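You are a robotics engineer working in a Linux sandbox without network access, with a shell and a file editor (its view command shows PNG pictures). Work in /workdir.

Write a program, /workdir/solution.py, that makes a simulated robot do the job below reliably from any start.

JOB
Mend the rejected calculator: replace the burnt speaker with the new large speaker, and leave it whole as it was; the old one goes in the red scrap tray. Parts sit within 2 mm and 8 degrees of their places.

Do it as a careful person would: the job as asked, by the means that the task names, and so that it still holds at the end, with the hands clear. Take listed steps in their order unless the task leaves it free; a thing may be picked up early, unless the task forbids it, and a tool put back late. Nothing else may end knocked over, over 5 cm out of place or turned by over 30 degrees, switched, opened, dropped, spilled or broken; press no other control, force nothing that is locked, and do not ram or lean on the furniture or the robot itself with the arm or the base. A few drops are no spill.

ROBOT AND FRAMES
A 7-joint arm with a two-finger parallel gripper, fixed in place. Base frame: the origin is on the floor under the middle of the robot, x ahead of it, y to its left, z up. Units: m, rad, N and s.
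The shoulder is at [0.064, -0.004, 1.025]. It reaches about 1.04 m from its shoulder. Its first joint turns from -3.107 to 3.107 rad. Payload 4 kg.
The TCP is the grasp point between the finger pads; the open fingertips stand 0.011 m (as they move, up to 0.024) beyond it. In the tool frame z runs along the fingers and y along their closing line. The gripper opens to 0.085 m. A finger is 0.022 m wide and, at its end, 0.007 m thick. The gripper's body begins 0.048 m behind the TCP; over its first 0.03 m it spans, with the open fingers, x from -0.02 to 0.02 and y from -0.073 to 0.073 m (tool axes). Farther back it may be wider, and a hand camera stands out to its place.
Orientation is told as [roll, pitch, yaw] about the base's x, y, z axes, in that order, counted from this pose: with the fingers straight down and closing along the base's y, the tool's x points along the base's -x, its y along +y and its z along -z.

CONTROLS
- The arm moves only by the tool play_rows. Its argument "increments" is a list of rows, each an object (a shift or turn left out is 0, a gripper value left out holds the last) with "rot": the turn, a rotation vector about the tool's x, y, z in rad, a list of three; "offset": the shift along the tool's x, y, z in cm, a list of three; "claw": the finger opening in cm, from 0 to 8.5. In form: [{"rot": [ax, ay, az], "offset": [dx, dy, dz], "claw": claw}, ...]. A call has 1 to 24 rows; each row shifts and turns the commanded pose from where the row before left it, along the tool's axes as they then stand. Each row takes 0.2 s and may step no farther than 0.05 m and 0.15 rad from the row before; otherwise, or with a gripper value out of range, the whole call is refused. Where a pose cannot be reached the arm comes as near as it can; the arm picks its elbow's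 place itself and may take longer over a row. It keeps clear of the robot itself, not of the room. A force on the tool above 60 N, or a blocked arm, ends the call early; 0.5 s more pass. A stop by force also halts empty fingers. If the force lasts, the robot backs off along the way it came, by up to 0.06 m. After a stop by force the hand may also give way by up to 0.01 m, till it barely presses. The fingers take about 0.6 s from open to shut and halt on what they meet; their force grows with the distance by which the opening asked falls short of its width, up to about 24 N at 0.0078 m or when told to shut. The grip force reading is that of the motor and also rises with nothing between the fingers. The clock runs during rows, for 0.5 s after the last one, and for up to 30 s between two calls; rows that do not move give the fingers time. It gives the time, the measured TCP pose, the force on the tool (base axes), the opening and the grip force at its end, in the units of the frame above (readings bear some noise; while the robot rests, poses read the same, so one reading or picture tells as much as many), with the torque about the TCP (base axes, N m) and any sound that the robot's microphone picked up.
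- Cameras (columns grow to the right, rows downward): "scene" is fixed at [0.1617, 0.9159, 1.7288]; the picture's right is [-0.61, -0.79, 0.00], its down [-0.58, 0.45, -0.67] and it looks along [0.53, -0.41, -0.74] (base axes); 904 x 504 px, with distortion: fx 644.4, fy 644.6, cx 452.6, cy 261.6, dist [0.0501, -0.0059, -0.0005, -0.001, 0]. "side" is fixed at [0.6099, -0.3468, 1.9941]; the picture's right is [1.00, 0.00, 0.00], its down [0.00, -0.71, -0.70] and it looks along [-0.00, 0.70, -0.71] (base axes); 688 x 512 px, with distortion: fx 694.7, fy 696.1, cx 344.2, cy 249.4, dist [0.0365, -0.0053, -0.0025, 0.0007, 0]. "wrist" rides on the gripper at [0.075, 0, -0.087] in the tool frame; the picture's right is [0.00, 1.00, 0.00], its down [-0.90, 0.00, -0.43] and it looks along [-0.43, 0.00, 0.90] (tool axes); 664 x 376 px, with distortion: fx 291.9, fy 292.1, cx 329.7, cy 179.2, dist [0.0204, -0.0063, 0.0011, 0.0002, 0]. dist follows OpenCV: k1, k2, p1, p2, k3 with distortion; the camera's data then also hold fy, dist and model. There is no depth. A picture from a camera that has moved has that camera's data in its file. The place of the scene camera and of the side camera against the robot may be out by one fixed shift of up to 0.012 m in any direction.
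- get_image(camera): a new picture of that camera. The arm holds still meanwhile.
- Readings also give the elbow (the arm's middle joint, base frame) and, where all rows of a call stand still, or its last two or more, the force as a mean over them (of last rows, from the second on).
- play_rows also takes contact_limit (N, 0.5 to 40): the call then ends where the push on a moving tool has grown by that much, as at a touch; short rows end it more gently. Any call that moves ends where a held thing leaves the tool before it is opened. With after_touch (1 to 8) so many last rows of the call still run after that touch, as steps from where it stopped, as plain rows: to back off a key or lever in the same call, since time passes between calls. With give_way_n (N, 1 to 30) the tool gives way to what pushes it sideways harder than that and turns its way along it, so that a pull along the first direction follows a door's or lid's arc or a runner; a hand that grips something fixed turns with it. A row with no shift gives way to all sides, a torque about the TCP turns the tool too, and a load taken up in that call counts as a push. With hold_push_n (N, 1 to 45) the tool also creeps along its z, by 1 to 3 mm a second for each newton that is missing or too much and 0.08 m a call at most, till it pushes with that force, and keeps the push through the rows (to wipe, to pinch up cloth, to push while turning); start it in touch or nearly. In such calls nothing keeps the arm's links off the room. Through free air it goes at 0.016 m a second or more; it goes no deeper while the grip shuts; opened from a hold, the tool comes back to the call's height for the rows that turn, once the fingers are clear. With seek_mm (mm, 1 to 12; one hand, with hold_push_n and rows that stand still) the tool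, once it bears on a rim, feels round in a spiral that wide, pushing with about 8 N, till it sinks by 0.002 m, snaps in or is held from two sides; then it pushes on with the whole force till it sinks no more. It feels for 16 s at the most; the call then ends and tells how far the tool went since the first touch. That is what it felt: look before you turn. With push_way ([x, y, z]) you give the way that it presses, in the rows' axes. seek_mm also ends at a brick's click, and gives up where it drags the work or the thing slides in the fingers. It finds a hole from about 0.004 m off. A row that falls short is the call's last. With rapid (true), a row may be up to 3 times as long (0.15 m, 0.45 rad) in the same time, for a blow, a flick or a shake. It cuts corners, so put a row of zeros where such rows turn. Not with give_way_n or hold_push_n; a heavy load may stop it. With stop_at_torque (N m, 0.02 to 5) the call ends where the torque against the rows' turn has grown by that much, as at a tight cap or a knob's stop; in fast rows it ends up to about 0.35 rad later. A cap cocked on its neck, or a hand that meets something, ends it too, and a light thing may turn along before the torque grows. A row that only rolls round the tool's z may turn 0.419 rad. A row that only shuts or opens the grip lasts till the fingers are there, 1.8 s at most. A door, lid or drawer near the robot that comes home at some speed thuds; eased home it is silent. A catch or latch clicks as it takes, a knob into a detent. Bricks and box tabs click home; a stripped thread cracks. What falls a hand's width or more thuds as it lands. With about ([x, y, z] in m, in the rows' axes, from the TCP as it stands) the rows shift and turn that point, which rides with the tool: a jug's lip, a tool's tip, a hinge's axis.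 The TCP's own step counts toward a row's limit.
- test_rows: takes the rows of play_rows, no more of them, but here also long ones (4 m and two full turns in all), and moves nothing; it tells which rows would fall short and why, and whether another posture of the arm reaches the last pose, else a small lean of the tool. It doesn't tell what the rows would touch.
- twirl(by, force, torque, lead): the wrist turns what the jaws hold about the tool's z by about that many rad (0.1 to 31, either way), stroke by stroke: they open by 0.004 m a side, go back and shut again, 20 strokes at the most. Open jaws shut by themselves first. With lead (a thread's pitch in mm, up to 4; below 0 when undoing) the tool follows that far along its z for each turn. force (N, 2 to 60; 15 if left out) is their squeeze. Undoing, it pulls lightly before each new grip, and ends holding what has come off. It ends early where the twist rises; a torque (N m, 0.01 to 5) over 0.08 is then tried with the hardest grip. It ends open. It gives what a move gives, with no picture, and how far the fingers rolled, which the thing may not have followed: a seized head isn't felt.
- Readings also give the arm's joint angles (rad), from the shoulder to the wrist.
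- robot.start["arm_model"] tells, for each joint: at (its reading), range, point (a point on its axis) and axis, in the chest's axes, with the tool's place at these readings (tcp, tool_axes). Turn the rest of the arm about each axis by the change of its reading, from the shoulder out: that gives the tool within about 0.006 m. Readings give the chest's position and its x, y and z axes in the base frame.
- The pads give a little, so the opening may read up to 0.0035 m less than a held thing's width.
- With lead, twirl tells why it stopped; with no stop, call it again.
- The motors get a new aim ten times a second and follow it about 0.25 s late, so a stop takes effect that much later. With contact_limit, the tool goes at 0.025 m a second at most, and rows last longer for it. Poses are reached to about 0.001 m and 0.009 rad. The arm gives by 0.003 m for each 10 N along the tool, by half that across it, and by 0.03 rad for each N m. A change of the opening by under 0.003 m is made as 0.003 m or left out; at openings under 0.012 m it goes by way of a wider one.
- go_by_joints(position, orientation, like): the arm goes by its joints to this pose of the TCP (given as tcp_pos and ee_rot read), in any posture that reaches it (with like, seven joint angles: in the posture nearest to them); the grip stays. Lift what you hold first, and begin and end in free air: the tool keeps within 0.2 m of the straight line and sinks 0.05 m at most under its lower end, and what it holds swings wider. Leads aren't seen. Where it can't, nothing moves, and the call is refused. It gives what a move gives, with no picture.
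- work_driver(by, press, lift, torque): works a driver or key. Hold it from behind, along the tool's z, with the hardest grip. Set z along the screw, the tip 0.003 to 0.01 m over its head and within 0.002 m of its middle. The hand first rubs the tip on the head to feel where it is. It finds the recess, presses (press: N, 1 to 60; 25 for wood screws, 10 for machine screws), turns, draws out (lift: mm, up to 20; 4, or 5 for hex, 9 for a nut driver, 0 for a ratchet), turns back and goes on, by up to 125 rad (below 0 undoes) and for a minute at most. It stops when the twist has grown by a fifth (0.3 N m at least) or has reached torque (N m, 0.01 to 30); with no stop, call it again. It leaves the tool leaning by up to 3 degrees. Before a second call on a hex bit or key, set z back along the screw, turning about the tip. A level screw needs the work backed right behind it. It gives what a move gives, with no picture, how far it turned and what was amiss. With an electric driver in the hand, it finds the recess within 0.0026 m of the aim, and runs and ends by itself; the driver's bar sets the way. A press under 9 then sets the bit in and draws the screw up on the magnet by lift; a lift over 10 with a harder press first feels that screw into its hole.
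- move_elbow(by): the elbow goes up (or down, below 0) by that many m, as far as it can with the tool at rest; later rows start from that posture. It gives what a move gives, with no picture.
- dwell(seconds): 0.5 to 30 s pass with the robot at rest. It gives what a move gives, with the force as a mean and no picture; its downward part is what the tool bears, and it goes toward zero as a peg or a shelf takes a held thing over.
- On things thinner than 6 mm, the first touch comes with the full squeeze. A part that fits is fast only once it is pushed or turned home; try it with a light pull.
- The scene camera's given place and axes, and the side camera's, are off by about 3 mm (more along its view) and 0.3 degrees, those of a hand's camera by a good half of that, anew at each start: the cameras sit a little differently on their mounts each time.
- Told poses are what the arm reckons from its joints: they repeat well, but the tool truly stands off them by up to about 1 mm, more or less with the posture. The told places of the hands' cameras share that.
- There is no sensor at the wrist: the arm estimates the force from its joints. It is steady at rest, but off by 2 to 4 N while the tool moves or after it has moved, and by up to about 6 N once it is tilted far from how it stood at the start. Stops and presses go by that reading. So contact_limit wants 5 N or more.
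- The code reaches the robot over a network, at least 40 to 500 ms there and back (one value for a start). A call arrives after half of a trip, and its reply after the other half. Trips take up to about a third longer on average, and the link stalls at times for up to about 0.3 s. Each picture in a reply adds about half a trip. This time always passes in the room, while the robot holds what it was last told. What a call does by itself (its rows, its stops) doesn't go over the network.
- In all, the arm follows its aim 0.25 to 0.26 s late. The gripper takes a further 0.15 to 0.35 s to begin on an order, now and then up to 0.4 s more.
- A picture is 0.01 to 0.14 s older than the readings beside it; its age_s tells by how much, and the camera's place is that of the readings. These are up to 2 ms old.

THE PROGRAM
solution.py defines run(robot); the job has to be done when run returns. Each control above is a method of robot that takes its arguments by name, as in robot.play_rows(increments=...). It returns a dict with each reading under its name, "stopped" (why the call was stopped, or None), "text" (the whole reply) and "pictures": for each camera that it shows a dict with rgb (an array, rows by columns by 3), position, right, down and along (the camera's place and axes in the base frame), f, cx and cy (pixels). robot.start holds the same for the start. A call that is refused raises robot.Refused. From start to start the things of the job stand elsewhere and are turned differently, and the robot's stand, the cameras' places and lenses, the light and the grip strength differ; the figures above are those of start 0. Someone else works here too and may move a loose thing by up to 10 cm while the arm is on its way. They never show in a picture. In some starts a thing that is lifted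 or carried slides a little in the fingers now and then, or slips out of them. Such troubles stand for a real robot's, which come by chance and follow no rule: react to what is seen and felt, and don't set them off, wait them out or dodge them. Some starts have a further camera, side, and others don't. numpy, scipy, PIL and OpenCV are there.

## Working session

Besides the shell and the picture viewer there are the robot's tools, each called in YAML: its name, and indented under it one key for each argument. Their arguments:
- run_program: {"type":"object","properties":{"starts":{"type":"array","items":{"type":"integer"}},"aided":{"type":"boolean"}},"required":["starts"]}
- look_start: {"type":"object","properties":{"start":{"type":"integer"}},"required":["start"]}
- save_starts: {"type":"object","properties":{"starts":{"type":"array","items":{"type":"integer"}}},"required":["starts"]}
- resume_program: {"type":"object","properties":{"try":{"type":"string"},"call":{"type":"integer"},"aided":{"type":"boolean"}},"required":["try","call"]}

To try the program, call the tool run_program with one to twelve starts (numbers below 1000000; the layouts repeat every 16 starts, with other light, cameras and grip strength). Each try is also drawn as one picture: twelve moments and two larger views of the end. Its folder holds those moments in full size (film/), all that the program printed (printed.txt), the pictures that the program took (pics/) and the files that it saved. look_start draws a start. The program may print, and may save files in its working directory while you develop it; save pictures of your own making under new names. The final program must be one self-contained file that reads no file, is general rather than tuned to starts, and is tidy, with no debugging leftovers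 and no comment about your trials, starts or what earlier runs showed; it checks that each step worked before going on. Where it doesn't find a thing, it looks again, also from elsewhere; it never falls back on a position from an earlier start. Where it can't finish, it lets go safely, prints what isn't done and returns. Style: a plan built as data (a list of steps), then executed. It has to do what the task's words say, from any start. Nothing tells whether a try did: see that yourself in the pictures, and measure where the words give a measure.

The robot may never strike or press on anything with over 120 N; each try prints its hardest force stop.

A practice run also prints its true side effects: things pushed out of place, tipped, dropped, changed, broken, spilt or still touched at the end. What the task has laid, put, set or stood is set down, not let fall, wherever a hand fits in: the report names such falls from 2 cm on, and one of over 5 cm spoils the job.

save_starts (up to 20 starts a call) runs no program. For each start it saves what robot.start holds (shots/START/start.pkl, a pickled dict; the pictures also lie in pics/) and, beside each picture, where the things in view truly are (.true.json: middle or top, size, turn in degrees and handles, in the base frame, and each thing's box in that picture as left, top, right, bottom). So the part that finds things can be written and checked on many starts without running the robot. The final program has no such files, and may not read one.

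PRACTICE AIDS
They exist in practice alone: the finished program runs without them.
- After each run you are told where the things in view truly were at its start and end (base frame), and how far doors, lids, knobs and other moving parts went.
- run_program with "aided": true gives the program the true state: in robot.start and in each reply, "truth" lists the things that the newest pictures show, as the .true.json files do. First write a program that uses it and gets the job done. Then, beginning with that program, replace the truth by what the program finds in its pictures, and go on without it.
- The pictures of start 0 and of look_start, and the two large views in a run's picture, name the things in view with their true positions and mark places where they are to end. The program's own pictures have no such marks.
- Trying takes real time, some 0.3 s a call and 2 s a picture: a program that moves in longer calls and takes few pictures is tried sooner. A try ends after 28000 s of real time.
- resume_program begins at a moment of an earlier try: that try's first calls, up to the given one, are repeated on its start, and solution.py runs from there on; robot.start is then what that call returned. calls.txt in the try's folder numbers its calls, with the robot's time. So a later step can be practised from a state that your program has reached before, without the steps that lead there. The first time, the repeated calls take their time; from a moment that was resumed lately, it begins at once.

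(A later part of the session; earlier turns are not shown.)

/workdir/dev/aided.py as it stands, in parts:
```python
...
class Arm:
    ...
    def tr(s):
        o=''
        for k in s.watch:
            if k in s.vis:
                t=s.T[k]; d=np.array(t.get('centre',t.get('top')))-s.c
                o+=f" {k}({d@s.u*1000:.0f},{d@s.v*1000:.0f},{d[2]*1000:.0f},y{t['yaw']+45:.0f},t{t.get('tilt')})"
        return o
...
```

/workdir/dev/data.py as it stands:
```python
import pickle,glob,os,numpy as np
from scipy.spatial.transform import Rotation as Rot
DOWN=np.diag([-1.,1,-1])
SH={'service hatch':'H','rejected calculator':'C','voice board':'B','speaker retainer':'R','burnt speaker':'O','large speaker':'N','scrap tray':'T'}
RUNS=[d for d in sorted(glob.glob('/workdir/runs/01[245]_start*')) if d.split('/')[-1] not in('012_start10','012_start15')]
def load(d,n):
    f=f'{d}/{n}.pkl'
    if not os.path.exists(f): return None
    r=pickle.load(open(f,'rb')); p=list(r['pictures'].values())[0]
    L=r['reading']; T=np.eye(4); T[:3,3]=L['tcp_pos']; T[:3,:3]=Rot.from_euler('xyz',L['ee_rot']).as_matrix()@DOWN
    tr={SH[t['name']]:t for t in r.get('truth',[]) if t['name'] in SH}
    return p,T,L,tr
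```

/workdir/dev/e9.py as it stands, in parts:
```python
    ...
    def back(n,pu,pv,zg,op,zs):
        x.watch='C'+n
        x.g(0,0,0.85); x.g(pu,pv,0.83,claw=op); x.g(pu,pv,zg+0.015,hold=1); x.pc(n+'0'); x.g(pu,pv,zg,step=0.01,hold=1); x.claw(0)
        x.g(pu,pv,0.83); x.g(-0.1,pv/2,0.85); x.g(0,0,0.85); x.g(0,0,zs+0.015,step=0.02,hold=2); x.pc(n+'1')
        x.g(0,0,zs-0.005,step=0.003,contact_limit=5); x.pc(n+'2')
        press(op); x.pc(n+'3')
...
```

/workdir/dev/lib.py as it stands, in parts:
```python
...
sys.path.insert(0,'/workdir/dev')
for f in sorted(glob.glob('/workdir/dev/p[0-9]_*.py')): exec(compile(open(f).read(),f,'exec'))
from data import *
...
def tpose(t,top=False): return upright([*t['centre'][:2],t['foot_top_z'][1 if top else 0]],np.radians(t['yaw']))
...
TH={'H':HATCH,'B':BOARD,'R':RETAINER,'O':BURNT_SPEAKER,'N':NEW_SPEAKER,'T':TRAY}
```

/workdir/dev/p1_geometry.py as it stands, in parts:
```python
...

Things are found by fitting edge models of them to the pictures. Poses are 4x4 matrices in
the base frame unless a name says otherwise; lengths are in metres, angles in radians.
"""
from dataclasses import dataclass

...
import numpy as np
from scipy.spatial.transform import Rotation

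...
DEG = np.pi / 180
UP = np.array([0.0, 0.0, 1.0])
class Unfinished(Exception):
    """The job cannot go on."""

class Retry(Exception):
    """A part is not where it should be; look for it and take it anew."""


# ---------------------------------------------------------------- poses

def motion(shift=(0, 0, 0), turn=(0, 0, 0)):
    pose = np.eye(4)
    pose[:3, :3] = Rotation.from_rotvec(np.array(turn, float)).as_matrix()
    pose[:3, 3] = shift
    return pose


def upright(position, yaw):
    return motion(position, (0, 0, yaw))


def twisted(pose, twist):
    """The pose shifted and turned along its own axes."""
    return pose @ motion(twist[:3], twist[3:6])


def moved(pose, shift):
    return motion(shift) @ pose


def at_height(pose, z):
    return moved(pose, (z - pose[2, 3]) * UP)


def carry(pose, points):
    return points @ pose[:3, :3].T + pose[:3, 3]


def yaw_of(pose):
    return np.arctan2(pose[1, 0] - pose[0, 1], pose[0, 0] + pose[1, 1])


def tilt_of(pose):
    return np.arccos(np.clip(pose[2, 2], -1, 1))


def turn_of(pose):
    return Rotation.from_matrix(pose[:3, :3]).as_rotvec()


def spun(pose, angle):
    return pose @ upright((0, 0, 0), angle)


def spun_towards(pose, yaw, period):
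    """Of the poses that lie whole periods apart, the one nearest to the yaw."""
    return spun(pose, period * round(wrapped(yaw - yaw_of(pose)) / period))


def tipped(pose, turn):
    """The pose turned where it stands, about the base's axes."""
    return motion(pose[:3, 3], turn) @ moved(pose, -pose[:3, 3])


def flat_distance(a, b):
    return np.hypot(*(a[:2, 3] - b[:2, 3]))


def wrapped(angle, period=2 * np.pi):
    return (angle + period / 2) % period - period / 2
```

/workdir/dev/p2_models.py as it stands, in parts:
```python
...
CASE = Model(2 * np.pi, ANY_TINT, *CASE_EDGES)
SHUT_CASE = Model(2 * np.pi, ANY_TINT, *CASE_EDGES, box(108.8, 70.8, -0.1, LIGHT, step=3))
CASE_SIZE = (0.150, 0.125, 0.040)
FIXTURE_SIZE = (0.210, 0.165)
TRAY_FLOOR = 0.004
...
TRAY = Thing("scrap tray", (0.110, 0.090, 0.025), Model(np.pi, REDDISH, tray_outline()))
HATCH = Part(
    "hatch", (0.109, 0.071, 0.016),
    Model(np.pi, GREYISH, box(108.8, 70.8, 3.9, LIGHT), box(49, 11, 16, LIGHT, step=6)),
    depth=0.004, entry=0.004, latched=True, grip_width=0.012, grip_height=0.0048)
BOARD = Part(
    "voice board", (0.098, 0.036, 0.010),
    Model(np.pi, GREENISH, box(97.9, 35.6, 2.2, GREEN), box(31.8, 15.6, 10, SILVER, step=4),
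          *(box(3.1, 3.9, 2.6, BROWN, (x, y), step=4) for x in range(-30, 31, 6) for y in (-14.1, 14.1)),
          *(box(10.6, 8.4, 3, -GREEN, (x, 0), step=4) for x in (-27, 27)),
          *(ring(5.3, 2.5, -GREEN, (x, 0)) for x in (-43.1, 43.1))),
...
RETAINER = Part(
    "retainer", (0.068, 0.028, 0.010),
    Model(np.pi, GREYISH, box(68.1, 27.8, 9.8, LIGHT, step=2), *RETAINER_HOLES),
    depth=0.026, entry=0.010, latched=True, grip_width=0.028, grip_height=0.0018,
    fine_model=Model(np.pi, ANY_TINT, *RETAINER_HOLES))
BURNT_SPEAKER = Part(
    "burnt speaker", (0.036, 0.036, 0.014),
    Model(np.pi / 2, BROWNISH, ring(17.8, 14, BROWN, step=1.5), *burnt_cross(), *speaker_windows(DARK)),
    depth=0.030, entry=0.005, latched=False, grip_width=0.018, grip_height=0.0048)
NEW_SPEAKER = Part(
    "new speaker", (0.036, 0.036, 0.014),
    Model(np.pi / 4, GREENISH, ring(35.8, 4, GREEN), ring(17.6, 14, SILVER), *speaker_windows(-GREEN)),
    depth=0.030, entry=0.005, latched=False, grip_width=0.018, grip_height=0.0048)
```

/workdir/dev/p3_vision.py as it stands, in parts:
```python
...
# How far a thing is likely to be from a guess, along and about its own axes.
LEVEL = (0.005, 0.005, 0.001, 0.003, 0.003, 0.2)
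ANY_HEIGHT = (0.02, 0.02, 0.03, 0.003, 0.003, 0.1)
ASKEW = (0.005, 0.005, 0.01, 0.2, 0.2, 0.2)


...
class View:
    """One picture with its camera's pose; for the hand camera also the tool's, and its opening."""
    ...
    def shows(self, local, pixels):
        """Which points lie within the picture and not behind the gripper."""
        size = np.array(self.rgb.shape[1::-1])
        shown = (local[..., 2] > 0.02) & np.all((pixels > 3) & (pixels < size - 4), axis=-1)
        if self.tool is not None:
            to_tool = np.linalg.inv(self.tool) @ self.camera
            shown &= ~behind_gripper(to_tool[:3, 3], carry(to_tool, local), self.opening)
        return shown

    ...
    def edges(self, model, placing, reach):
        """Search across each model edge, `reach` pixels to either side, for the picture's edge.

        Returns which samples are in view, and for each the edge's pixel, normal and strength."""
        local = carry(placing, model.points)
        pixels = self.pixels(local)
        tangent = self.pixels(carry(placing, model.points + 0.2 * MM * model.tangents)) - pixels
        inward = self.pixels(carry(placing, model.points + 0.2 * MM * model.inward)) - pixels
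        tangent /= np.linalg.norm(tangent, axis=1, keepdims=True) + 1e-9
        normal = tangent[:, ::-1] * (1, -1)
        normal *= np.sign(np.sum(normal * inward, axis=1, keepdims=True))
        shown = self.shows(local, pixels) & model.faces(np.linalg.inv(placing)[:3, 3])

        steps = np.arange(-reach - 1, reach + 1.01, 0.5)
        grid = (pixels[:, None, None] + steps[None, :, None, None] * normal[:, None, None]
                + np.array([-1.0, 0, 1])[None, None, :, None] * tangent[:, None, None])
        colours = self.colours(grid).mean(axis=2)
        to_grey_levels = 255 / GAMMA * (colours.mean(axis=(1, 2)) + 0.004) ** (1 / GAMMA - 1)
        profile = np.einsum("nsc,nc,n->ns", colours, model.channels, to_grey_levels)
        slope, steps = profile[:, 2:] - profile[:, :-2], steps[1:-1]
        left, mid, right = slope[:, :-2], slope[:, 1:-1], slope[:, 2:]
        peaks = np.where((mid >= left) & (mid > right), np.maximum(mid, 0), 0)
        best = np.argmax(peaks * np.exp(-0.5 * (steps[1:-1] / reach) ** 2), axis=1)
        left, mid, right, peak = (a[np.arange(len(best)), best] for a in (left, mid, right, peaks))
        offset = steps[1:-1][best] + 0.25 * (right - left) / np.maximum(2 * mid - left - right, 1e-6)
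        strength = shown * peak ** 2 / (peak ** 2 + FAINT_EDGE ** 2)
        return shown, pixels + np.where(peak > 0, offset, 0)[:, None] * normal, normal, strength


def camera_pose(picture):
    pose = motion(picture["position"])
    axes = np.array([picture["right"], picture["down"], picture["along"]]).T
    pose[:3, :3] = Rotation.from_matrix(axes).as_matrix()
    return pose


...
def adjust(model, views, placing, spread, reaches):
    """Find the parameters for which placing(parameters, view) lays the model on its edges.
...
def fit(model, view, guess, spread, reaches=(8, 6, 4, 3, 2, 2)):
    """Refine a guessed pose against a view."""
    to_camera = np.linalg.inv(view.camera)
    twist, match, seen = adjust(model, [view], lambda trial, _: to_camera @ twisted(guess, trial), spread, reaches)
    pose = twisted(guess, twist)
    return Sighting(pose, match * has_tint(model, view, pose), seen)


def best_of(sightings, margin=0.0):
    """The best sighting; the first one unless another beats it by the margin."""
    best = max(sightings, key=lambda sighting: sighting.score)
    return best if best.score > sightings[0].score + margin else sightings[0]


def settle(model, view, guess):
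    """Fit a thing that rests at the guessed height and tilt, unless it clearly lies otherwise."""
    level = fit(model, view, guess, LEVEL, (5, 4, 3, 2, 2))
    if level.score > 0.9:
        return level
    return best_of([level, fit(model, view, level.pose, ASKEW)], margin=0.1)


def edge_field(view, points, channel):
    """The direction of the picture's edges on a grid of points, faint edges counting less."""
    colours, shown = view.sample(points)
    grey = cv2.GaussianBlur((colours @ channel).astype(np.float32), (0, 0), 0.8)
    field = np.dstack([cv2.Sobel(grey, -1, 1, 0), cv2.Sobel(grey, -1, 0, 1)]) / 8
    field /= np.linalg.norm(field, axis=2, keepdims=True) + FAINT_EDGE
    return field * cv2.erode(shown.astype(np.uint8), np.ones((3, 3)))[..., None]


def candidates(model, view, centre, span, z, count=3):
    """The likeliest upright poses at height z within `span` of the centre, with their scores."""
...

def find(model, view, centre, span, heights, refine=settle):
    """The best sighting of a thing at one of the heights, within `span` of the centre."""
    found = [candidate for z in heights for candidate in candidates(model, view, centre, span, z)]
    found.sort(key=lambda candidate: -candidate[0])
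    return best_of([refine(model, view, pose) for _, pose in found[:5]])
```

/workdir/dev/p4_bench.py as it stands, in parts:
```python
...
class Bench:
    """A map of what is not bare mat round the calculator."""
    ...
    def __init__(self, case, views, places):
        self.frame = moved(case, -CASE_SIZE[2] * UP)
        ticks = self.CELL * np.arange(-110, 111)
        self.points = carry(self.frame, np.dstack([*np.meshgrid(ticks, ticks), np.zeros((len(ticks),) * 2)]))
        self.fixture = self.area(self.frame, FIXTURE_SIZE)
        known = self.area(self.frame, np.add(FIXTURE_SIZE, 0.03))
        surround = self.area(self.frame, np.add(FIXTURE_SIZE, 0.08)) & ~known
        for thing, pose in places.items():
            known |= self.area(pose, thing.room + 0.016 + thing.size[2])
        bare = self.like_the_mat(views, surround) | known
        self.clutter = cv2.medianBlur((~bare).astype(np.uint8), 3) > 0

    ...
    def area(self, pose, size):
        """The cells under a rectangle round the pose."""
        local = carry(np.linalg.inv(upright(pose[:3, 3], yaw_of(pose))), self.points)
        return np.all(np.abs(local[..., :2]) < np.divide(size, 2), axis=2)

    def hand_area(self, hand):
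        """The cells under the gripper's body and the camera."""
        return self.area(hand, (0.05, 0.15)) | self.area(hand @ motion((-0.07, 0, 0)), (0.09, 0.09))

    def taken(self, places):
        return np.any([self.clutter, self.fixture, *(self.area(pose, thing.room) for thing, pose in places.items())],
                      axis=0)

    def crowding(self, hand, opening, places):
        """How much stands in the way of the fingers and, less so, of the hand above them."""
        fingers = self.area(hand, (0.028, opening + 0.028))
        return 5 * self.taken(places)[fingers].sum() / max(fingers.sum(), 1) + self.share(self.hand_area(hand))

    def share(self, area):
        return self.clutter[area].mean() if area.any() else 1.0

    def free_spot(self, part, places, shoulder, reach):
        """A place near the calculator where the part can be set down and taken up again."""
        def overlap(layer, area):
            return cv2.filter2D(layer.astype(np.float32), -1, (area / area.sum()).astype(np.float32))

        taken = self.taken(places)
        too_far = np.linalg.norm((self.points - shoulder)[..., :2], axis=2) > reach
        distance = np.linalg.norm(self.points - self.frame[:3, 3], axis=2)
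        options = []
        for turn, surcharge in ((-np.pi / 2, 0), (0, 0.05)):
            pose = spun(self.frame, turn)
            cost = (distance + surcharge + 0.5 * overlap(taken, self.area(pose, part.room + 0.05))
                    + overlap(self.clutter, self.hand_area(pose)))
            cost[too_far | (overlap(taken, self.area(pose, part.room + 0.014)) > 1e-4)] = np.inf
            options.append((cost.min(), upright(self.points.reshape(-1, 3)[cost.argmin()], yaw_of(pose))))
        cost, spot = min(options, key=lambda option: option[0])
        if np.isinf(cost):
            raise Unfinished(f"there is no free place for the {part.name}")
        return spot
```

View /workdir/pics/z.png

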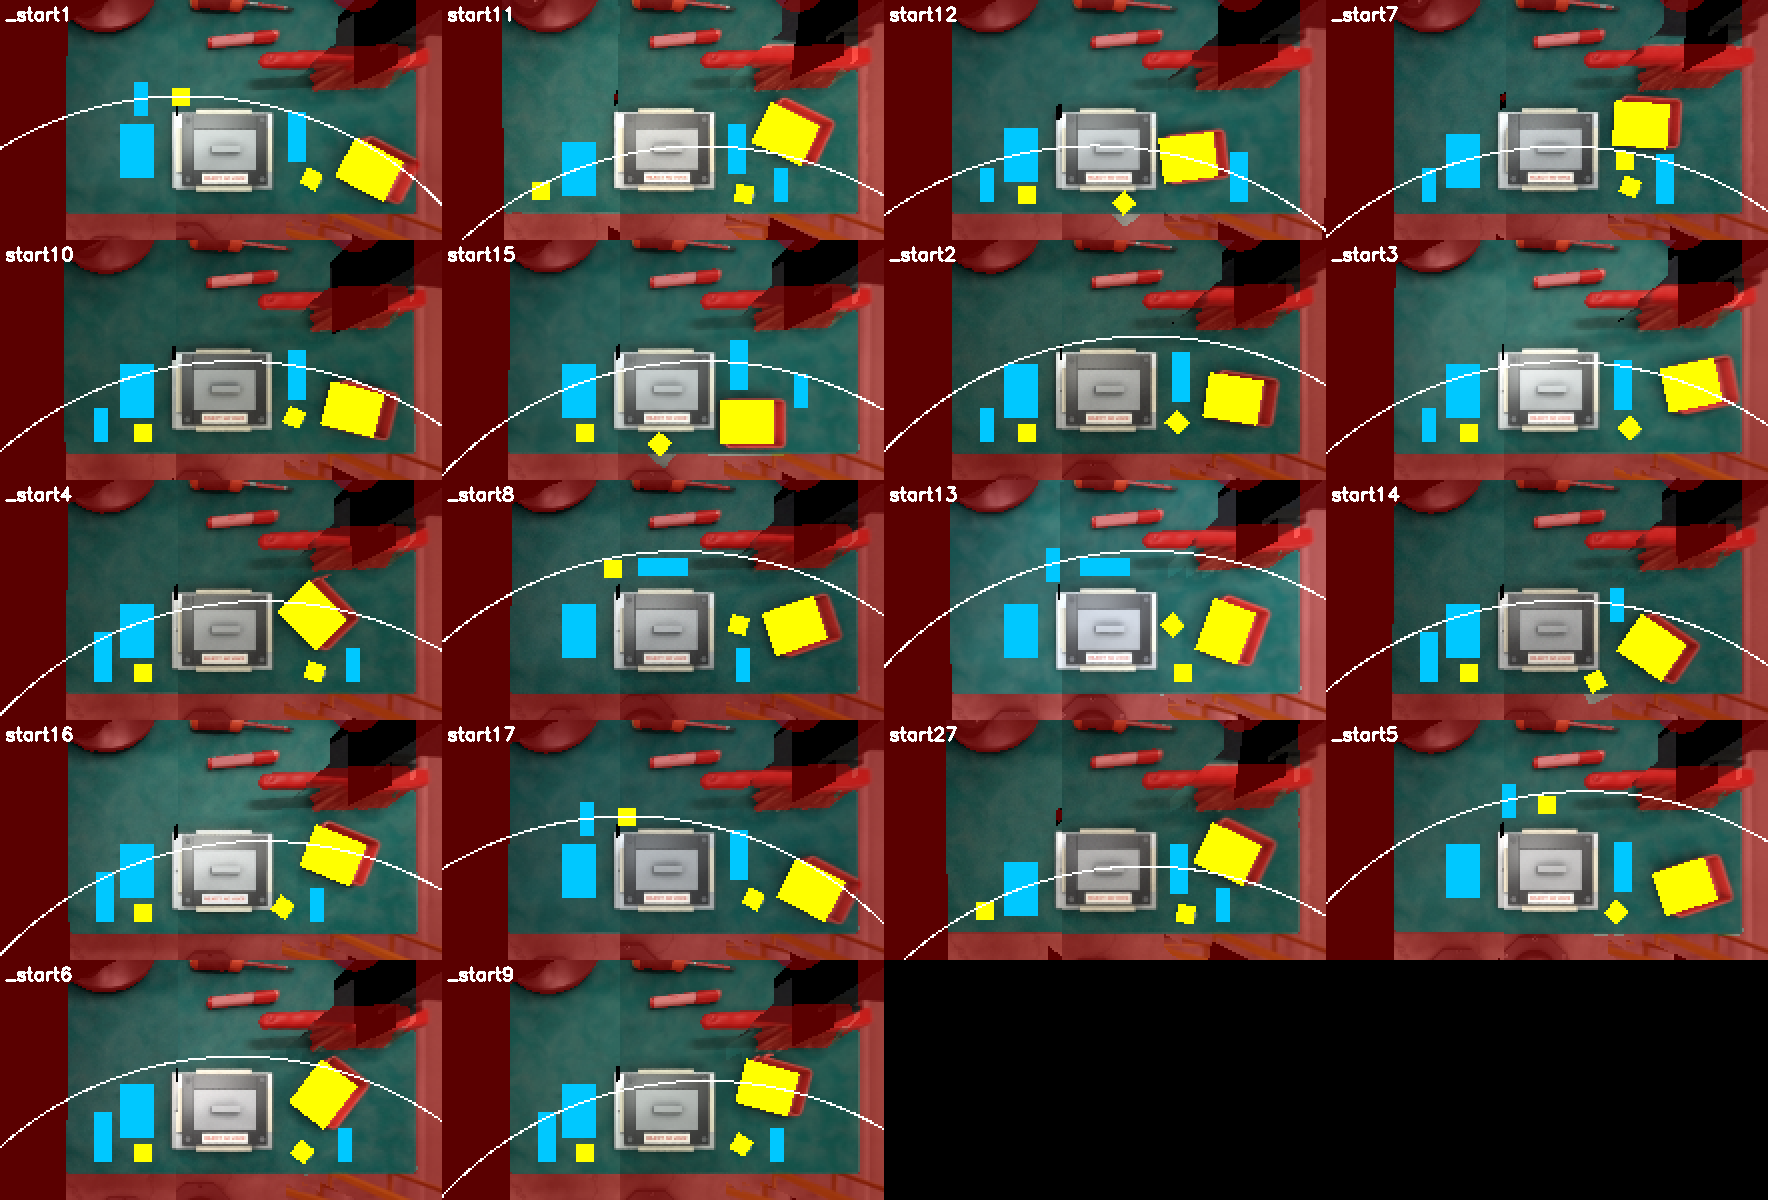

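```bash
cd /workdir/dev && python3 - <<'E'
s=open('p1_geometry.py').read()
s=s.replace('''class Retry(Exception):
    """A part is not where it should be; look for it and take it anew."""
''','''class Retry(Exception):
    """A step has not worked, but may if it is begun again."""


class Dropped(Retry):
    """A part has slipped out of the fingers at the given pose."""

    def __init__(self, part, pose):
        super().__init__(f"the {part.name} slipped out of the fingers")
        self.part, self.pose = part, pose
''')
s=s.replace('''def tilt_of(pose):
    return np.arccos(np.clip(pose[2, 2], -1, 1))


''','')
s=s.replace('''def spun_towards(''','''def lean_of(pose):
    """The turn about a level axis that is left once the yaw is taken out."""
    return turn_of(spun(pose, -yaw_of(pose)))


def spun_towards(''')
s=s.replace('''def wrapped(''','''def distance(a, b):
    return np.linalg.norm(a[:3, 3] - b[:3, 3])


def wrapped(''')
s=s.replace('''def moved(pose, shift):
    return motion(shift) @ pose


def at_height(pose, z):
    return moved(pose, (z - pose[2, 3]) * UP)
''','''def raised(pose, by):
    return motion(by * UP) @ pose


def at_height(pose, z):
    return raised(pose, z - pose[2, 3])
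''')
s=s.replace("@ moved(pose, -pose[:3, 3])","@ motion(turn=turn_of(pose))")
s=s.replace("from scipy.spatial.transform","from numpy.linalg import inv, norm\nfrom scipy.spatial.transform")
open('p1_geometry.py','w').write(s)

s=open('p3_vision.py').read()
s=s.replace('''LEVEL = (0.005, 0.005, 0.001, 0.003, 0.003, 0.2)
ANY_HEIGHT = (0.02, 0.02, 0.03, 0.003, 0.003, 0.1)
ASKEW = (0.005, 0.005, 0.01, 0.2, 0.2, 0.2)
''','''LEVEL = (0.005, 0.005, 1e-5, 1e-4, 1e-4, 0.2)
ANY_HEIGHT = (0.02, 0.02, 0.03, 1e-4, 1e-4, 0.1)
ASKEW = (0.005, 0.005, 0.01, 0.2, 0.2, 0.2)
IN_FIXTURE = (0.002, 0.002, 0.002, 1e-4, 1e-4, 0.02)
IN_FINGERS = (0.004, 0.001, 0.004, 0.002, 0.1, 0.02)
''')
i=s.index('def settle('); j=s.index('def edge_field')
s=s[:i]+'''def settle(model, view, guess, supports):
    """Fit a thing as resting level at one of the heights, unless it clearly lies otherwise."""
    def resting(pose):
        z = min(supports, key=lambda support: abs(support - pose[2, 3]))
        eye, ray = view.camera[:3, 3], pose[:3, 3] - view.camera[:3, 3]
        return fit(model, view, upright(eye + ray * (z - eye[2]) / ray[2], yaw_of(pose)), LEVEL, (5, 4, 3, 2, 2))

    askew = fit(model, view, guess, ASKEW)
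    return best_of([best_of([resting(guess), resting(askew.pose)]), askew], margin=0.1)


'''+s[j:]
i=s.index('def find(')
s=s[:i]+'''def find(model, view, centre, span, supports):
    """The best sighting of a thing within `span` of the centre."""
    found = [candidate for z in supports for candidate in candidates(model, view, centre, span, z)]
    found.sort(key=lambda candidate: -candidate[0])
    return best_of([settle(model, view, pose, supports) for _, pose in found[:5]])


def find_shut_case(view, centre, span, z):
    return best_of([fit(SHUT_CASE, view, pose, ANY_HEIGHT) for _, pose in candidates(SHUT_CASE, view, centre, span, z)])


def fit_in_fingers(part, view, guess):
    """A held part can slide along the pads and pitch between them."""
    slides = [(x, 0, z, 0, 0, 0) for x in (0, -0.004, 0.004) for z in (0, -0.005)]
    slides += [(0, 0, -0.002, 0, pitch, 0) for pitch in (-0.2, 0.2)]
    sighting = best_of([fit(part.model, view, twisted(guess, slide), IN_FINGERS) for slide in slides], margin=0.03)
    if part.fine_model is not None:
        fine = fit(part.fine_model, view, sighting.pose, IN_FINGERS, (3, 3, 2, 2))
        if fine.score > 0.5:
            sighting.pose = fine.pose
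    return sighting


'''
open('p3_vision.py','w').write(s)

s=open('p4_bench.py').read()
s=s.replace("moved(case, -CASE_SIZE[2] * UP)","raised(case, -CASE_HEIGHT)")
s=s.replace('''        distance = np.linalg.norm(self.points - self.frame[:3, 3], axis=2)
''','''        away = norm(self.points - self.frame[:3, 3], axis=2) - 0.4 * norm(self.points - places[TRAY][:3, 3], axis=2)
''').replace("(distance + surcharge","(away + surcharge").replace('''"""A place near the calculator where the part can be set down and taken up again."""''','''"""A place for the part near the calculator, with room for the hand and away from the tray."""''')
s=s.replace('''    def crowding(''','''    def block(self, pose, size):
        self.clutter |= self.area(pose, size)

    def crowding(''')
s=s.replace('''        fingers = self.area(hand, (0.028, opening + 0.028))
        return 5 * self.taken(places)[fingers].sum() / max(fingers.sum(), 1) + self.share(self.hand_area(hand))

    def share(self, area):
        return self.clutter[area].mean() if area.any() else 1.0
''','''        def share(layer, area):
            return layer[area].mean() if area.any() else 1.0

        return (5 * share(self.taken(places), self.area(hand, (0.028, opening + 0.028)))
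                + share(self.clutter, self.hand_area(hand)))
''')
open('p4_bench.py','w').write(s)
s=open('p2_models.py').read()
s=s.replace("CASE_SIZE = (0.150, 0.125, 0.040)","CASE_HEIGHT = 0.040      # over the bench, in its fixture")
open('p2_models.py','w').write(s)
import glob
for f in glob.glob('p[0-9]_*.py'):
    s=open(f).read(); s=s.replace('np.linalg.inv(','inv(').replace('np.linalg.norm(','norm('); open(f,'w').write(s)
s=open('lib.py').read(); s+="def moved(pose,shift): return motion(shift)@pose\n"; open('lib.py','w').write(s)
E
cat > p5_arm.py <<'E'
# ---------------------------------------------------------------- the arm

# The hand's frame lies between the fingertips, with z up when they point down and the camera
# towards -x. The same matrix leads from the tool's frame to it and back.
TIP = 0.0237
HAND = motion((0, 0, TIP), (0, np.pi, 0))

SHOULDER = np.array([0.06, 0.0, 0.0])   # from the chest
ARM_LENGTH = 0.728                      # from the shoulder to the wrist, nearly stretched
HAND_LENGTH = 0.333                     # from the wrist to the fingertips
UPRIGHT_REACH = 0.712
WRIST_LIMIT = 2.75
WIDE_OPEN = 0.085
ROW_TURN = 0.14
ROWS_PER_CALL = 24


class Arm:
    """Moves the hand, and keeps track of what it holds and of what has been heard."""

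    def __init__(self, robot):
        self.robot = robot
        self.reading = robot.start
        self.shoulder = robot.start["chest position"] + np.array(robot.start["chest axes"]).T @ SHOULDER
        self.aim = self.pose
        self.told_mount = inv(self.pose @ HAND) @ camera_pose(robot.start["pictures"]["wrist"])
        self.mount = self.told_mount
        self.part = None
        self.held = None        # the part's pose in the hand's frame
        self.sounds = ""

    @property
    def pose(self):
        turn = Rotation.from_euler("xyz", self.reading["ee_rot"]).as_rotvec()
        return motion(self.reading["tcp_pos"], turn) @ motion(-TIP * UP)

    @property
    def lag(self):
        """How far the hand is held back above its aim; it pushes with about 1.4 N a millimetre."""
        return self.pose[2, 3] - self.aim[2, 3]

    def view(self, name, picture):
        if name != "wrist":
            return View(picture, camera_pose(picture))
        tool = camera_pose(picture) @ inv(self.told_mount)
        return View(picture, tool @ self.mount, tool, self.reading["opening"])

    def look(self, name="wrist"):
        return self.view(name, self.robot.get_image(camera=name)["pictures"][name])

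    def bearing(self, pose):
        x, y, _ = pose[:3, 3] - self.shoulder
        return np.arctan2(y, x)

    def wrist_angle(self, hand):
        """About where the last joint stands with the hand in this pose."""
        return wrapped(np.pi + yaw_of(hand) - self.bearing(hand))

    def within_reach(self, hand):
        """The pose, with the fingers leaning outwards if the arm is too short for it as it is."""
        bearing = self.bearing(hand)
        for lean in np.arange(0, 45) * DEG:
            leaning = tipped(hand, lean * np.array([np.sin(bearing), -np.cos(bearing), 0]))
            if norm(carry(leaning, HAND_LENGTH * UP) - self.shoulder) < ARM_LENGTH:
                return leaning
        raise Unfinished("a place is out of the arm's reach")

    def jump(self, target):
        """Go by the joints, into the elbow-up posture that all other moves count on."""
        target = self.within_reach(target)
        reading = self.robot.go_by_joints(
            position=carry(target, TIP * UP).tolist(),
            orientation=Rotation.from_matrix(target[:3, :3]).as_euler("xyz").tolist(),
            like=[self.bearing(target), 0.7, 0, 0.9, 0, 1.4, self.wrist_angle(target)])
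        self.note(reading, target)

    def move(self, target, step=0.04, pause=0):
        """Go in a straight line, turning the way that the last joint allows."""
        start, target = self.aim, self.within_reach(target)
        shift, lean = target[:3, 3] - start[:3, 3], lean_of(target) - lean_of(start)
        spin = self.wrist_angle(target) - self.wrist_angle(start) + wrapped(self.bearing(target) - self.bearing(start))
        count = max(1, int(np.ceil(max(norm(shift) / step, (abs(spin) + norm(lean)) / ROW_TURN) - 1e-6)))
        way = [tipped(upright(start[:3, 3] + share * shift, yaw_of(start) + share * spin), lean_of(start) + share * lean)
               for share in np.linspace(0, 1, count + 1)] + [target] * pause
        steps = [inv(before @ HAND) @ after @ HAND for before, after in zip(way, way[1:])]
        rows = [{"rot": turn_of(row).tolist(), "offset": (100 * row[:3, 3]).tolist()} for row in steps]
        for first in range(0, len(rows), ROWS_PER_CALL):
            batch = rows[first:first + ROWS_PER_CALL]
            self.note(self.robot.play_rows(increments=batch), way[first + len(batch)])

    def note(self, reading, aim):
        """Take in a call's reply, and complain if the call has not gone as asked."""
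        self.reading, self.aim = reading, aim
        self.sounds += str(reading.get("heard", ""))
        halt = reading["stopped"] or next((key for key in reading if key.startswith("out of reach")), None)
        if halt:
            self.aim = self.pose
        if self.part is not None and reading["opening"] < self.part.grip_width - 0.005:
            part, self.part = self.part, None
            raise Dropped(part, self.pose @ self.held)
        if halt:
            raise Retry(halt)

    def sink(self, z, lag=0.002):
        """Go down until the hand bears on something near height z; tells how much higher that is."""
        while self.lag < lag and self.aim[2, 3] > z - lag - 0.010:
            self.move(raised(self.aim, -0.006), step=0.003)
        return self.pose[2, 3] - z

    def relax(self):
        """Take the push off whatever the hand bears on."""
        self.move(at_height(self.aim, self.pose[2, 3] - 0.0005), step=0.01)

    def set_fingers(self, opening):
        self.part = None
        if abs(self.reading["opening"] - opening) > 0.002:
            self.note(self.robot.play_rows(increments=[{"claw": 100 * opening}]), self.aim)

    def shut_on(self, part, pose):
        self.set_fingers(0.0)
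        if not -0.0035 < self.reading["opening"] - part.grip_width < 0.002:
            raise Retry(f"the fingers did not close on the {part.name}")
        held = inv(self.aim) @ pose
        self.part, self.held = part, motion(held[:3, 3] * (1, 0, 1), lean_of(held) * (0, 1, 0))


E
cat > p6_job.py <<'E'
# ---------------------------------------------------------------- the job

CASE_TOPS = (0.80, 0.73, 0.87, 0.66, 0.94)              # heights at which to look for the case
BEARINGS = (0.0, 0.6, -0.6, 1.2, -1.2)                  # to look round from, if it is not in sight
OUTLOOK = 0.175                                         # height over the case for wide views
OUTLOOKS = ((-0.25, -0.06), (0.02, -0.02), (0.2, -0.04))
SEEN_OFF_CENTRE = 0.0005                                # how a seated part appears from the camera's side
NUDGES = (0, 0, 0.0008, -0.0008, 0, 0.0015, -0.0015, 0)  # along the case, one for each attempt
UNLATCH_PUSHES = (0.008, -0.008, 0.012)
PRESS_LAG = 0.025


class Job:
    def __init__(self, robot):
        self.robot = robot
        self.arm = Arm(robot)
        self.case = None
        self.bench = None
        self.places = {}        # where each loose thing was last seen
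        self.attempt = 0

    # ------------------------------------------------------------ getting to know the bench

    def find_calculator(self):
        pictures = self.robot.start["pictures"]
        names = sorted(pictures)
        views = [self.arm.view(name, pictures[name]) for name in names]
        home = self.arm.pose
        for turn in BEARINGS:
            if self.spot_case(views):
                return
            bearing = self.arm.bearing(home) + turn
            position = self.arm.shoulder + (0.45 * np.cos(bearing), 0.45 * np.sin(bearing), 0.1)
            self.arm.jump(upright(position, bearing - np.pi / 2))
            views = [self.arm.look(name) for name in names]
        if not self.spot_case(views):
            raise Unfinished("the calculator is nowhere to be seen")

    def spot_case(self, views):
        """Search the views for the case, and confirm a find from right above it."""
        for z in CASE_TOPS:
            for view in views:
                sighting = find_shut_case(view, self.arm.shoulder, 0.8, z)
                if sighting.sure:
                    self.arm.jump(raised(sighting.pose, OUTLOOK))
                    sighting = find_shut_case(self.arm.look(), sighting.pose[:2, 3], 0.1, sighting.pose[2, 3])
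                if sighting.sure:
                    self.case = sighting.pose
                    return True
        return False

    def calibrate_camera(self):
        """Views of the case from three sides tell how the hand camera really sits on its mount."""
        def placing(values, view):
            return inv(twisted(view.camera, values[6:])) @ twisted(self.case, values)

        views = []
        for turn in (-np.pi, -np.pi / 2, 0):
            self.arm.move(spun(raised(self.case, 0.046), turn), pause=2)
            views.append(self.arm.look())
        spread = (0.01, 0.01, 0.01, 1e-4, 1e-4, 0.05) + (0.002,) * 3 + (0.003,) * 3
        values, match, _ = adjust(SHUT_CASE, views, placing, spread, (10, 8, 6, 4, 3, 2, 2))
        if match < 0.6:
            raise Retry("the views of the case do not agree")
        self.case = twisted(self.case, values)
        self.arm.mount = twisted(self.arm.mount, values[6:])

    def feel_height(self):
        """Pictures cannot tell how high the camera sits; a touch on the hatch does."""
        self.arm.move(raised(self.case, 0.03))
        self.arm.set_fingers(0.028)
        self.arm.move(raised(self.case, 0.008), step=0.01)
        error = self.arm.sink(self.case[2, 3])
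        touched = self.arm.lag > 0.002
        self.arm.move(raised(self.case, 0.03))
        if not touched or abs(error) > 0.011:
            raise Retry("the hatch was not felt where it was seen")
        self.case = raised(self.case, error)
        self.arm.mount = motion(-error * UP) @ self.arm.mount

    def survey(self):
        self.arm.set_fingers(WIDE_OPEN)
        views = [self.look_from(hand) for hand in self.outlooks()]
        for thing in (TRAY, NEW_SPEAKER):
            sighting = best_of([find(thing.model, view, view.tool[:2, 3], 0.3, [self.bench_top]) for view in views])
            self.places[thing] = (sighting if sighting.sure else self.search(thing, self.case)).pose
        self.bench = Bench(self.case, views, self.places)
        self.places.update({part: seat_of(part, self.case) for part in (HATCH, BOARD, RETAINER, BURNT_SPEAKER)})

    # ------------------------------------------------------------ the steps of the repair

    def take_out(self, part):
        self.pick(part)
        self.park(part)

    def scrap(self, part):
        def in_tray():
            floor = raised(self.places[TRAY], TRAY_FLOOR)
            return self.roomiest([spun_towards(floor, yaw_of(self.case) + k * np.pi / 4, 1e-6) for k in range(8)], part)

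        self.pick(part)
        self.approach(TRAY, lambda: in_tray() @ inv(self.arm.held))
        self.set_down(part, in_tray())
        self.resight(TRAY)
        inside = (inv(self.places[TRAY]) @ self.places[part])[:3, 3]
        if np.any(np.abs(inside[:2]) > (TRAY.room - part.size[0] / 2) / 2) or inside[2] > TRAY.size[2] / 2:
            raise Retry(f"the {part.name} is not in the tray")

    def put_in(self, part):
        self.pick(part)
        if self.attempt == len(NUDGES) // 2:
            self.park(part)
            self.pick(part)
        self.travel(seat_of(part, self.case) @ inv(self.arm.held))
        self.line_up(part)
        self.arm.sounds = ""
        seated = seat_of(part, self.case) @ inv(self.arm.held)
        if self.arm.sink(seated[2, 3], lag=0.004) > 0.0035:
            raise Retry(f"the {part.name} did not sink into its seat")
        if part.latched:
            self.press_home(part, seated[2, 3])
        self.let_go(part)
        self.check_seated(part)

    def withdraw(self):
        self.arm.move(at_height(self.arm.aim, self.case[2, 3] + 0.12))

    def give_up(self):
        """Set down what the hand holds, and get clear of the work."""
        if self.bench is None:
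            return
        part = self.arm.part
        with suppress(Retry, Unfinished, self.robot.Refused):
            if part is not None and not self.holds_in_seat():
                self.park(part)
        with suppress(Retry, Unfinished, self.robot.Refused):
            if self.arm.part is not None:
                self.arm.sink(self.bench_top)
                self.let_go(part)
            self.withdraw()

    # ------------------------------------------------------------ looking

    @property
    def bench_top(self):
        return self.case[2, 3] - CASE_HEIGHT

    def supports(self, thing):
        """The heights at which the thing may rest level."""
        if thing is TRAY:
            return [self.bench_top]
        return [self.bench_top, self.bench_top + TRAY_FLOOR, self.case[2, 3] - thing.depth, self.case[2, 3]]

    def outlooks(self):
        return [self.case @ motion((x, y, OUTLOOK)) for x, y in OUTLOOKS]

    def look_from(self, hand):
        self.travel(hand)
        return self.arm.look()

    def search(self, thing, near):
        """Look for a thing from farther off and from other sides."""
        if self.arm.part is None:
            self.arm.set_fingers(WIDE_OPEN)
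        above = upright((*near[:2, 3], self.case[2, 3] + 0.09), self.arm.bearing(near))
        for hand in [spun(above, turn) for turn in (-np.pi / 2, -np.pi, np.pi / 2)] + self.outlooks():
            sighting = find(thing.model, self.look_from(hand), hand[:2, 3], 0.25, self.supports(thing))
            if sighting.sure:
                return sighting
        raise Unfinished(f"the {thing.name} is nowhere to be seen")

    def resight(self, thing):
        """Bring the thing's place up to date; tells whether it is still where it was."""
        last, view = self.places[thing], self.arm.look()
        sighting = settle(thing.model, view, last, self.supports(thing))
        if sighting.score < 0.8:
            sighting = best_of([sighting, find(thing.model, view, last[:2, 3], 0.13, self.supports(thing))], 0.03)
        in_sight = sighting.sure
        if not in_sight:
            sighting = self.search(thing, last)
        self.places[thing] = spun_towards(sighting.pose, yaw_of(last), thing.model.period)
        return in_sight and distance(last, sighting.pose) < 0.004

    def sight_case(self, view):
        """The case has a little play in its fixture."""
        sighting = fit(CASE, view, self.case, IN_FIXTURE)
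        if sighting.match < 0.4:
            raise Retry("the case is not to be made out")
        return sighting.pose

    def measure_grip(self, view):
        """See how the part sits in the fingers now; returns its pose."""
        hand = view.tool @ HAND
        sighting = fit_in_fingers(self.arm.part, view, hand @ self.arm.held)
        if sighting.match > 0.45:
            self.arm.held = inv(hand) @ sighting.pose
        return hand @ self.arm.held

    def check_seated(self, part):
        view = self.arm.look()
        seat = seat_of(part, self.sight_case(view))
        sighting = settle(part.model, view, seat, [seat[2, 3]])
        self.places[part] = sighting.pose
        if not sighting.sure or distance(seat, sighting.pose) > 0.002 or norm(lean_of(sighting.pose)) > 3 * DEG:
            raise Retry(f"the {part.name} does not sit in its place")

    # ------------------------------------------------------------ handling

    def clear_height(self):
        """The height at which the fingers and what they hold pass over the case."""
        if self.arm.part is None:
            return self.case[2, 3] + 0.025
        ends = np.outer((-0.5, 0.5), (self.arm.part.size[0], 0, 0))
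        return self.case[2, 3] + 0.012 - carry(self.arm.held, ends)[:, 2].min()

    def rise(self, z=0.0):
        z = max(z, self.clear_height())
        if self.arm.aim[2, 3] < z - 0.002:
            self.arm.move(at_height(self.arm.aim, z), step=0.02, pause=1)

    def travel(self, hand):
        """Go to above the pose, clear of the case."""
        z = max(hand[2, 3], self.clear_height())
        self.rise(min(z, self.clear_height() + 0.02))
        self.arm.move(at_height(hand, z), step=0.04 if self.arm.part is None else 0.03, pause=1)

    def approach(self, thing, goal):
        """Bring the hand just over goal(), which follows the thing if that has been moved."""
        def hover():
            return goal() @ motion((0, 0, thing.size[2] + 0.006))

        for _ in range(5):
            self.travel(hover())
            if self.resight(thing):
                self.arm.move(hover(), step=0.02, pause=1)
                if self.resight(thing):
                    return
        raise Retry(f"the {thing.name} does not stay in one place")

    def others(self, *things):
        return {thing: pose for thing, pose in self.places.items() if thing not in things}

    def roomiest(self, poses, part):
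        """Of equally good poses of a part, the one that the hand gets at best."""
        def cost(pose):
            return (self.bench.crowding(pose, part.opening, self.others(part))
                    + 10 * (abs(self.arm.wrist_angle(pose)) > WRIST_LIMIT)
                    + 0.1 * abs(wrapped(yaw_of(pose) - yaw_of(self.case))))

        return min(poses, key=cost)

    def pose_to_grip(self, part):
        """The part's pose, turned to the yaw at which the hand takes it."""
        pose, period = self.places[part], part.model.period
        if part.is_round or abs(self.arm.wrist_angle(pose)) > WRIST_LIMIT:
            return self.roomiest([spun(pose, turn) for turn in np.arange(0, 2 * np.pi, period)], part)
        return pose

    def pick(self, part):
        def goal():
            return self.pose_to_grip(part) @ motion((0, 0, part.grip_height))

        if self.arm.part is None:
            self.arm.set_fingers(part.opening)
            self.approach(part, goal)
            self.arm.set_fingers(part.opening)
            self.arm.move(goal(), step=0.008, pause=1)
            if self.arm.lag > 0.004:
                raise Retry(f"the fingers met something over the {part.name}")
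            self.arm.shut_on(part, self.pose_to_grip(part))
        if part.latched and self.holds_in_seat():
            self.unlatch(part)
        self.rise()

    def holds_in_seat(self):
        return distance(self.arm.pose @ self.arm.held, seat_of(self.arm.part, self.case)) < 0.004

    def unlatch(self, part):
        """The case lies loose, so it is pushed against its fixture's wall while the part is pulled."""
        self.arm.relax()
        start = self.arm.aim
        for push in UNLATCH_PUSHES:
            self.arm.sounds = ""
            for pull in np.arange(0, 0.0161, 0.002):
                self.arm.move(start @ motion((0, push, pull)), step=0.004)
                if "pop" in self.arm.sounds or self.arm.pose[2, 3] > start[2, 3] + 0.004:
                    break
            self.arm.move(raised(start, max(pull, 0.006)))
            if "pop" in self.arm.sounds:
                return
            view = self.arm.look()
            if self.measure_grip(view)[2, 3] > seat_of(part, self.sight_case(view))[2, 3] + 0.003:
                return
            self.arm.move(start, step=0.004)
        raise Retry(f"the {part.name} does not come out")

    def park(self, part):
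        spot = self.bench.free_spot(part, self.others(part), self.arm.shoulder, UPRIGHT_REACH)
        self.travel(spot @ inv(self.arm.held))
        self.set_down(part, spot)

    def set_down(self, part, spot):
        self.measure_grip(self.arm.look())
        hand = spot @ inv(self.arm.held)
        self.arm.move(raised(hand, 0.008), step=0.015)
        if self.arm.sink(hand[2, 3]) > 0.012:
            self.bench.block(spot, part.room)
            raise Retry(f"something is in the way of the {part.name}")
        self.let_go(part)
        self.places[part] = spot
        self.resight(part)

    def let_go(self, part):
        self.arm.relax()
        self.places[part] = self.arm.pose @ self.arm.held
        self.arm.set_fingers(part.opening)
        self.rise(self.places[part][2, 3] + part.size[2] + 0.015)

    def line_up(self, part):
        """Hold the part just over its seat, by comparing it with the case in one picture."""
        for _ in range(4):
            view = self.arm.look()
            pose = self.measure_grip(view)
            wanted = seat_of(part, self.sight_case(view)) @ motion((NUDGES[self.attempt], 0, part.entry + 0.003))
            hand = wanted @ inv(pose) @ self.arm.aim
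            if flat_distance(wanted, pose) > 0.002:
                self.arm.move(at_height(hand, max(hand[2, 3], self.arm.aim[2, 3])), step=0.01)
            self.arm.move(hand, step=0.01, pause=1)
            if flat_distance(wanted, pose) < 0.0007 and distance(wanted, pose) < 0.003:
                return

    def press_home(self, part, z):
        while "snap" not in self.arm.sounds:
            if self.arm.lag > PRESS_LAG or self.arm.aim[2, 3] < z - PRESS_LAG - 0.008:
                self.arm.relax()
                raise Retry(f"the {part.name} did not latch")
            self.arm.move(raised(self.arm.aim, -0.003), step=0.003)


def seat_of(part, case):
    return case @ motion((SEEN_OFF_CENTRE, 0, -part.depth))


E
cat > p7_plan.py <<'E'
# ---------------------------------------------------------------- the plan

@dataclass
class Step:
    text: str
    action: Callable
    parts: tuple = ()


PLAN = [
    Step("find the calculator", Job.find_calculator),
    Step("calibrate the hand camera", Job.calibrate_camera),
    Step("feel the height of the case", Job.feel_height),
    Step("find the tray, the new speaker and free places", Job.survey),
    Step("take the hatch off", Job.take_out, (HATCH,)),
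    Step("take the voice board out", Job.take_out, (BOARD,)),
    Step("take the retainer out", Job.take_out, (RETAINER,)),
    Step("lay the burnt speaker in the scrap tray", Job.scrap, (BURNT_SPEAKER,)),
    Step("put the new speaker in", Job.put_in, (NEW_SPEAKER,)),
    Step("put the retainer back", Job.put_in, (RETAINER,)),
    Step("put the voice board back", Job.put_in, (BOARD,)),
    Step("put the hatch back", Job.put_in, (HATCH,)),
    Step("take the hand away", Job.withdraw),
]


def perform(job, step):
    """Carry out a step, beginning it again as long as there are attempts left."""
    for job.attempt in range(len(NUDGES)):
        try:
            step.action(job, *step.parts)
            return
        except (Retry, job.robot.Refused) as setback:
            print(f"{step.text}: {setback}")
            if isinstance(setback, Dropped):
                job.places[setback.part] = setback.pose
    raise Unfinished("every attempt failed")


def run(robot):
    job = Job(robot)
    for index, step in enumerate(PLAN):
        try:
            perform(job, step)
        except Unfinished as reason:
            job.give_up()
            print(f"Stopped, because {reason}. Not done: " + "; ".join(left.text for left in PLAN[index:]) + ".")
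            return
    print("The calculator has its new speaker and is whole again; the burnt one is in the scrap tray.")
E
sed -i 's/^from dataclasses import dataclass/from contextlib import suppress\nfrom dataclasses import dataclass\nfrom typing import Callable/' p1_geometry.py
cat > t17.py <<'E'
from lib import *
cal=pickle.load(open('cal.pkl','rb'))
def trel(tr,k):
    C=tpose(tr['C'],True); return (inv(C)@upright(tr[k]['centre'],0))[:3,3]*1000
for k,names in(('H',('H1','H2','H7','H8')),('B',('B1','B2','B7','B8')),('R',('R1','R2','R7','R8')),('N',('N3',)),('O',('O1','O2'))):
  part=TH[k]
  for n in names:
    R=[]
    for d in RUNS:
        C,err=cal[d]; C=upright(C[:3,3],yaw_of(C)); v,tr=view(d,n,err)
        if v is None or k not in tr or 'C' not in tr: continue
        hand=v.tool@HAND; s=fit_in_fingers(part,v,hand@motion((0,0,-part.grip_height))); c=fit(CASE,v,C,IN_FIXTURE)
        rel=inv(c.pose)@s.pose; t=trel(tr,k); held=inv(hand)@s.pose
        R.append([*(rel[:3,3]*1000+(0,0,part.size[2]*500)-t),*(turn_of(rel)/DEG),s.match,c.match,(c.pose[2,3]-C[2,3])*1000,*(held[:3,3]*1000)])
    R=np.array(R); print(n,len(R),'mean',R.mean(0),'\n      sd',R.std(0),'min match',R[:,6:8].min(0))
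E
python3 t17.py
```

```text
H1 18 mean [ 0.27  0.02 -0.05  0.11 -0.07  0.01  0.93  0.81  0.09  0.5  -0.16 -4.41] 
      sd [0.12 0.04 0.06 0.18 0.12 0.04 0.01 0.01 0.11 0.8  0.13 0.41] min match [0.91 0.79]
H2 18 mean [-0.73 -0.95  2.04  0.08  1.16 -0.17  0.73  0.64  0.12 -0.42 -1.   -2.35] 
      sd [0.42 0.34 0.6  0.19 0.46 0.25 0.04 0.   0.16 0.77 0.31 0.79] min match [0.66 0.63]
H7 14 mean [ 0.06  0.02  0.06  0.05 -0.28 -0.09  0.91  0.86  0.13 -0.2  -0.12 -5.8 ] 
      sd [0.42 0.36 0.23 0.19 0.19 0.13 0.03 0.01 0.19 0.86 0.12 1.86] min match [0.86 0.84]
H8 14 mean [ 0.25  0.04  0.03  0.05 -0.21  0.03  0.92  0.83  0.07 -0.06 -0.15 -5.89] 
      sd [0.46 0.34 0.14 0.2  0.1  0.14 0.02 0.01 0.12 0.89 0.11 1.88] min match [0.87 0.8 ]
B1 18 mean [ 0.41 -0.04  0.25  0.16 -0.3   0.02  0.91  0.81  0.14  0.83 -0.12 -3.09] 
      sd [0.26 0.23 0.1  0.16 0.13 0.05 0.02 0.02 0.13 0.8  0.11 0.44] min match [0.88 0.78]
B2 18 mean [ 0.14  0.23  0.99  0.11 -0.05 -0.07  0.93  0.87  0.06  0.42 -0.09 -2.48] 
      sd [0.48 0.35 0.26 0.18 0.13 0.1  0.01 0.01 0.18 0.81 0.11 0.39] min match [0.9  0.86]
B7 14 mean [-0.09 -0.06  0.71  0.1  -0.14  0.07  0.94  0.83  0.1   0.11 -0.13 -3.7 ] 
      sd [0.44 0.47 0.26 0.21 0.24 0.19 0.01 0.02 0.17 1.08 0.12 0.74] min match [0.91 0.79]
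B8 14 mean [ 0.37  0.11  0.35  0.15 -0.25  0.05  0.92  0.82  0.13  0.45 -0.12 -4.08] 
      sd [0.42 0.34 0.12 0.21 0.15 0.1  0.02 0.02 0.1  1.06 0.12 0.74] min match [0.88 0.78]
R1 18 mean [ 1.06  0.09  0.03  0.14 -0.99  0.11  0.9   0.81  0.17  1.43 -0.02 -1.01] 
      sd [0.41 0.07 0.55 0.18 0.36 0.15 0.05 0.01 0.15 0.92 0.11 0.64] min match [0.79 0.78]
R2 18 mean [ 0.99  0.04 -0.47  0.13 -0.94  0.07  0.87  0.87  0.03  1.5  -0.08 -0.95] 
      sd [0.62 0.36 0.81 0.21 0.52 0.15 0.03 0.03 0.1  0.91 0.11 0.96] min match [0.8  0.79]
R7 17 mean [ 1.77  0.11 -1.15  0.09 -1.64 -0.02  0.89  0.79  0.1   1.46 -0.02 -3.42] 
      sd [0.66 0.34 0.67 0.16 0.72 0.34 0.02 0.03 0.13 1.67 0.12 1.24] min match [0.84 0.72]
R8 17 mean [ 1.01  0.04 -0.61  0.21 -1.03 -0.04  0.9   0.79  0.15  0.81 -0.06 -2.63] 
      sd [0.84 0.32 0.72 0.23 0.9  0.29 0.02 0.02 0.11 1.61 0.14 1.14] min match [0.87 0.74]
N3 17 mean [-0.15 -0.03  1.43  0.09  0.51 -0.08  0.73  0.81  0.16 -0.16 -0.16 -3.62] 
      sd [0.43 0.36 0.42 0.19 0.32 0.29 0.05 0.02 0.1  0.67 0.15 0.46] min match [0.67 0.78]
O1 18 mean [ 1.93  0.13 -0.91  0.14 -0.22 -0.07  0.48  0.85  0.13  2.42 -0.04 -5.77] 
      sd [2.04 0.46 2.62 0.2  2.44 0.31 0.04 0.02 0.12 2.37 0.17 2.46] min match [0.36 0.82]
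O2 18 mean [ 1.18  0.26  0.73  0.1  -1.27 -0.03  0.44  0.88  0.06  1.31 -0.03 -3.93] 
      sd [1.56 0.42 2.07 0.21 3.19 0.31 0.04 0.01 0.15 1.87 0.16 2.38] min match [0.37 0.86]
```

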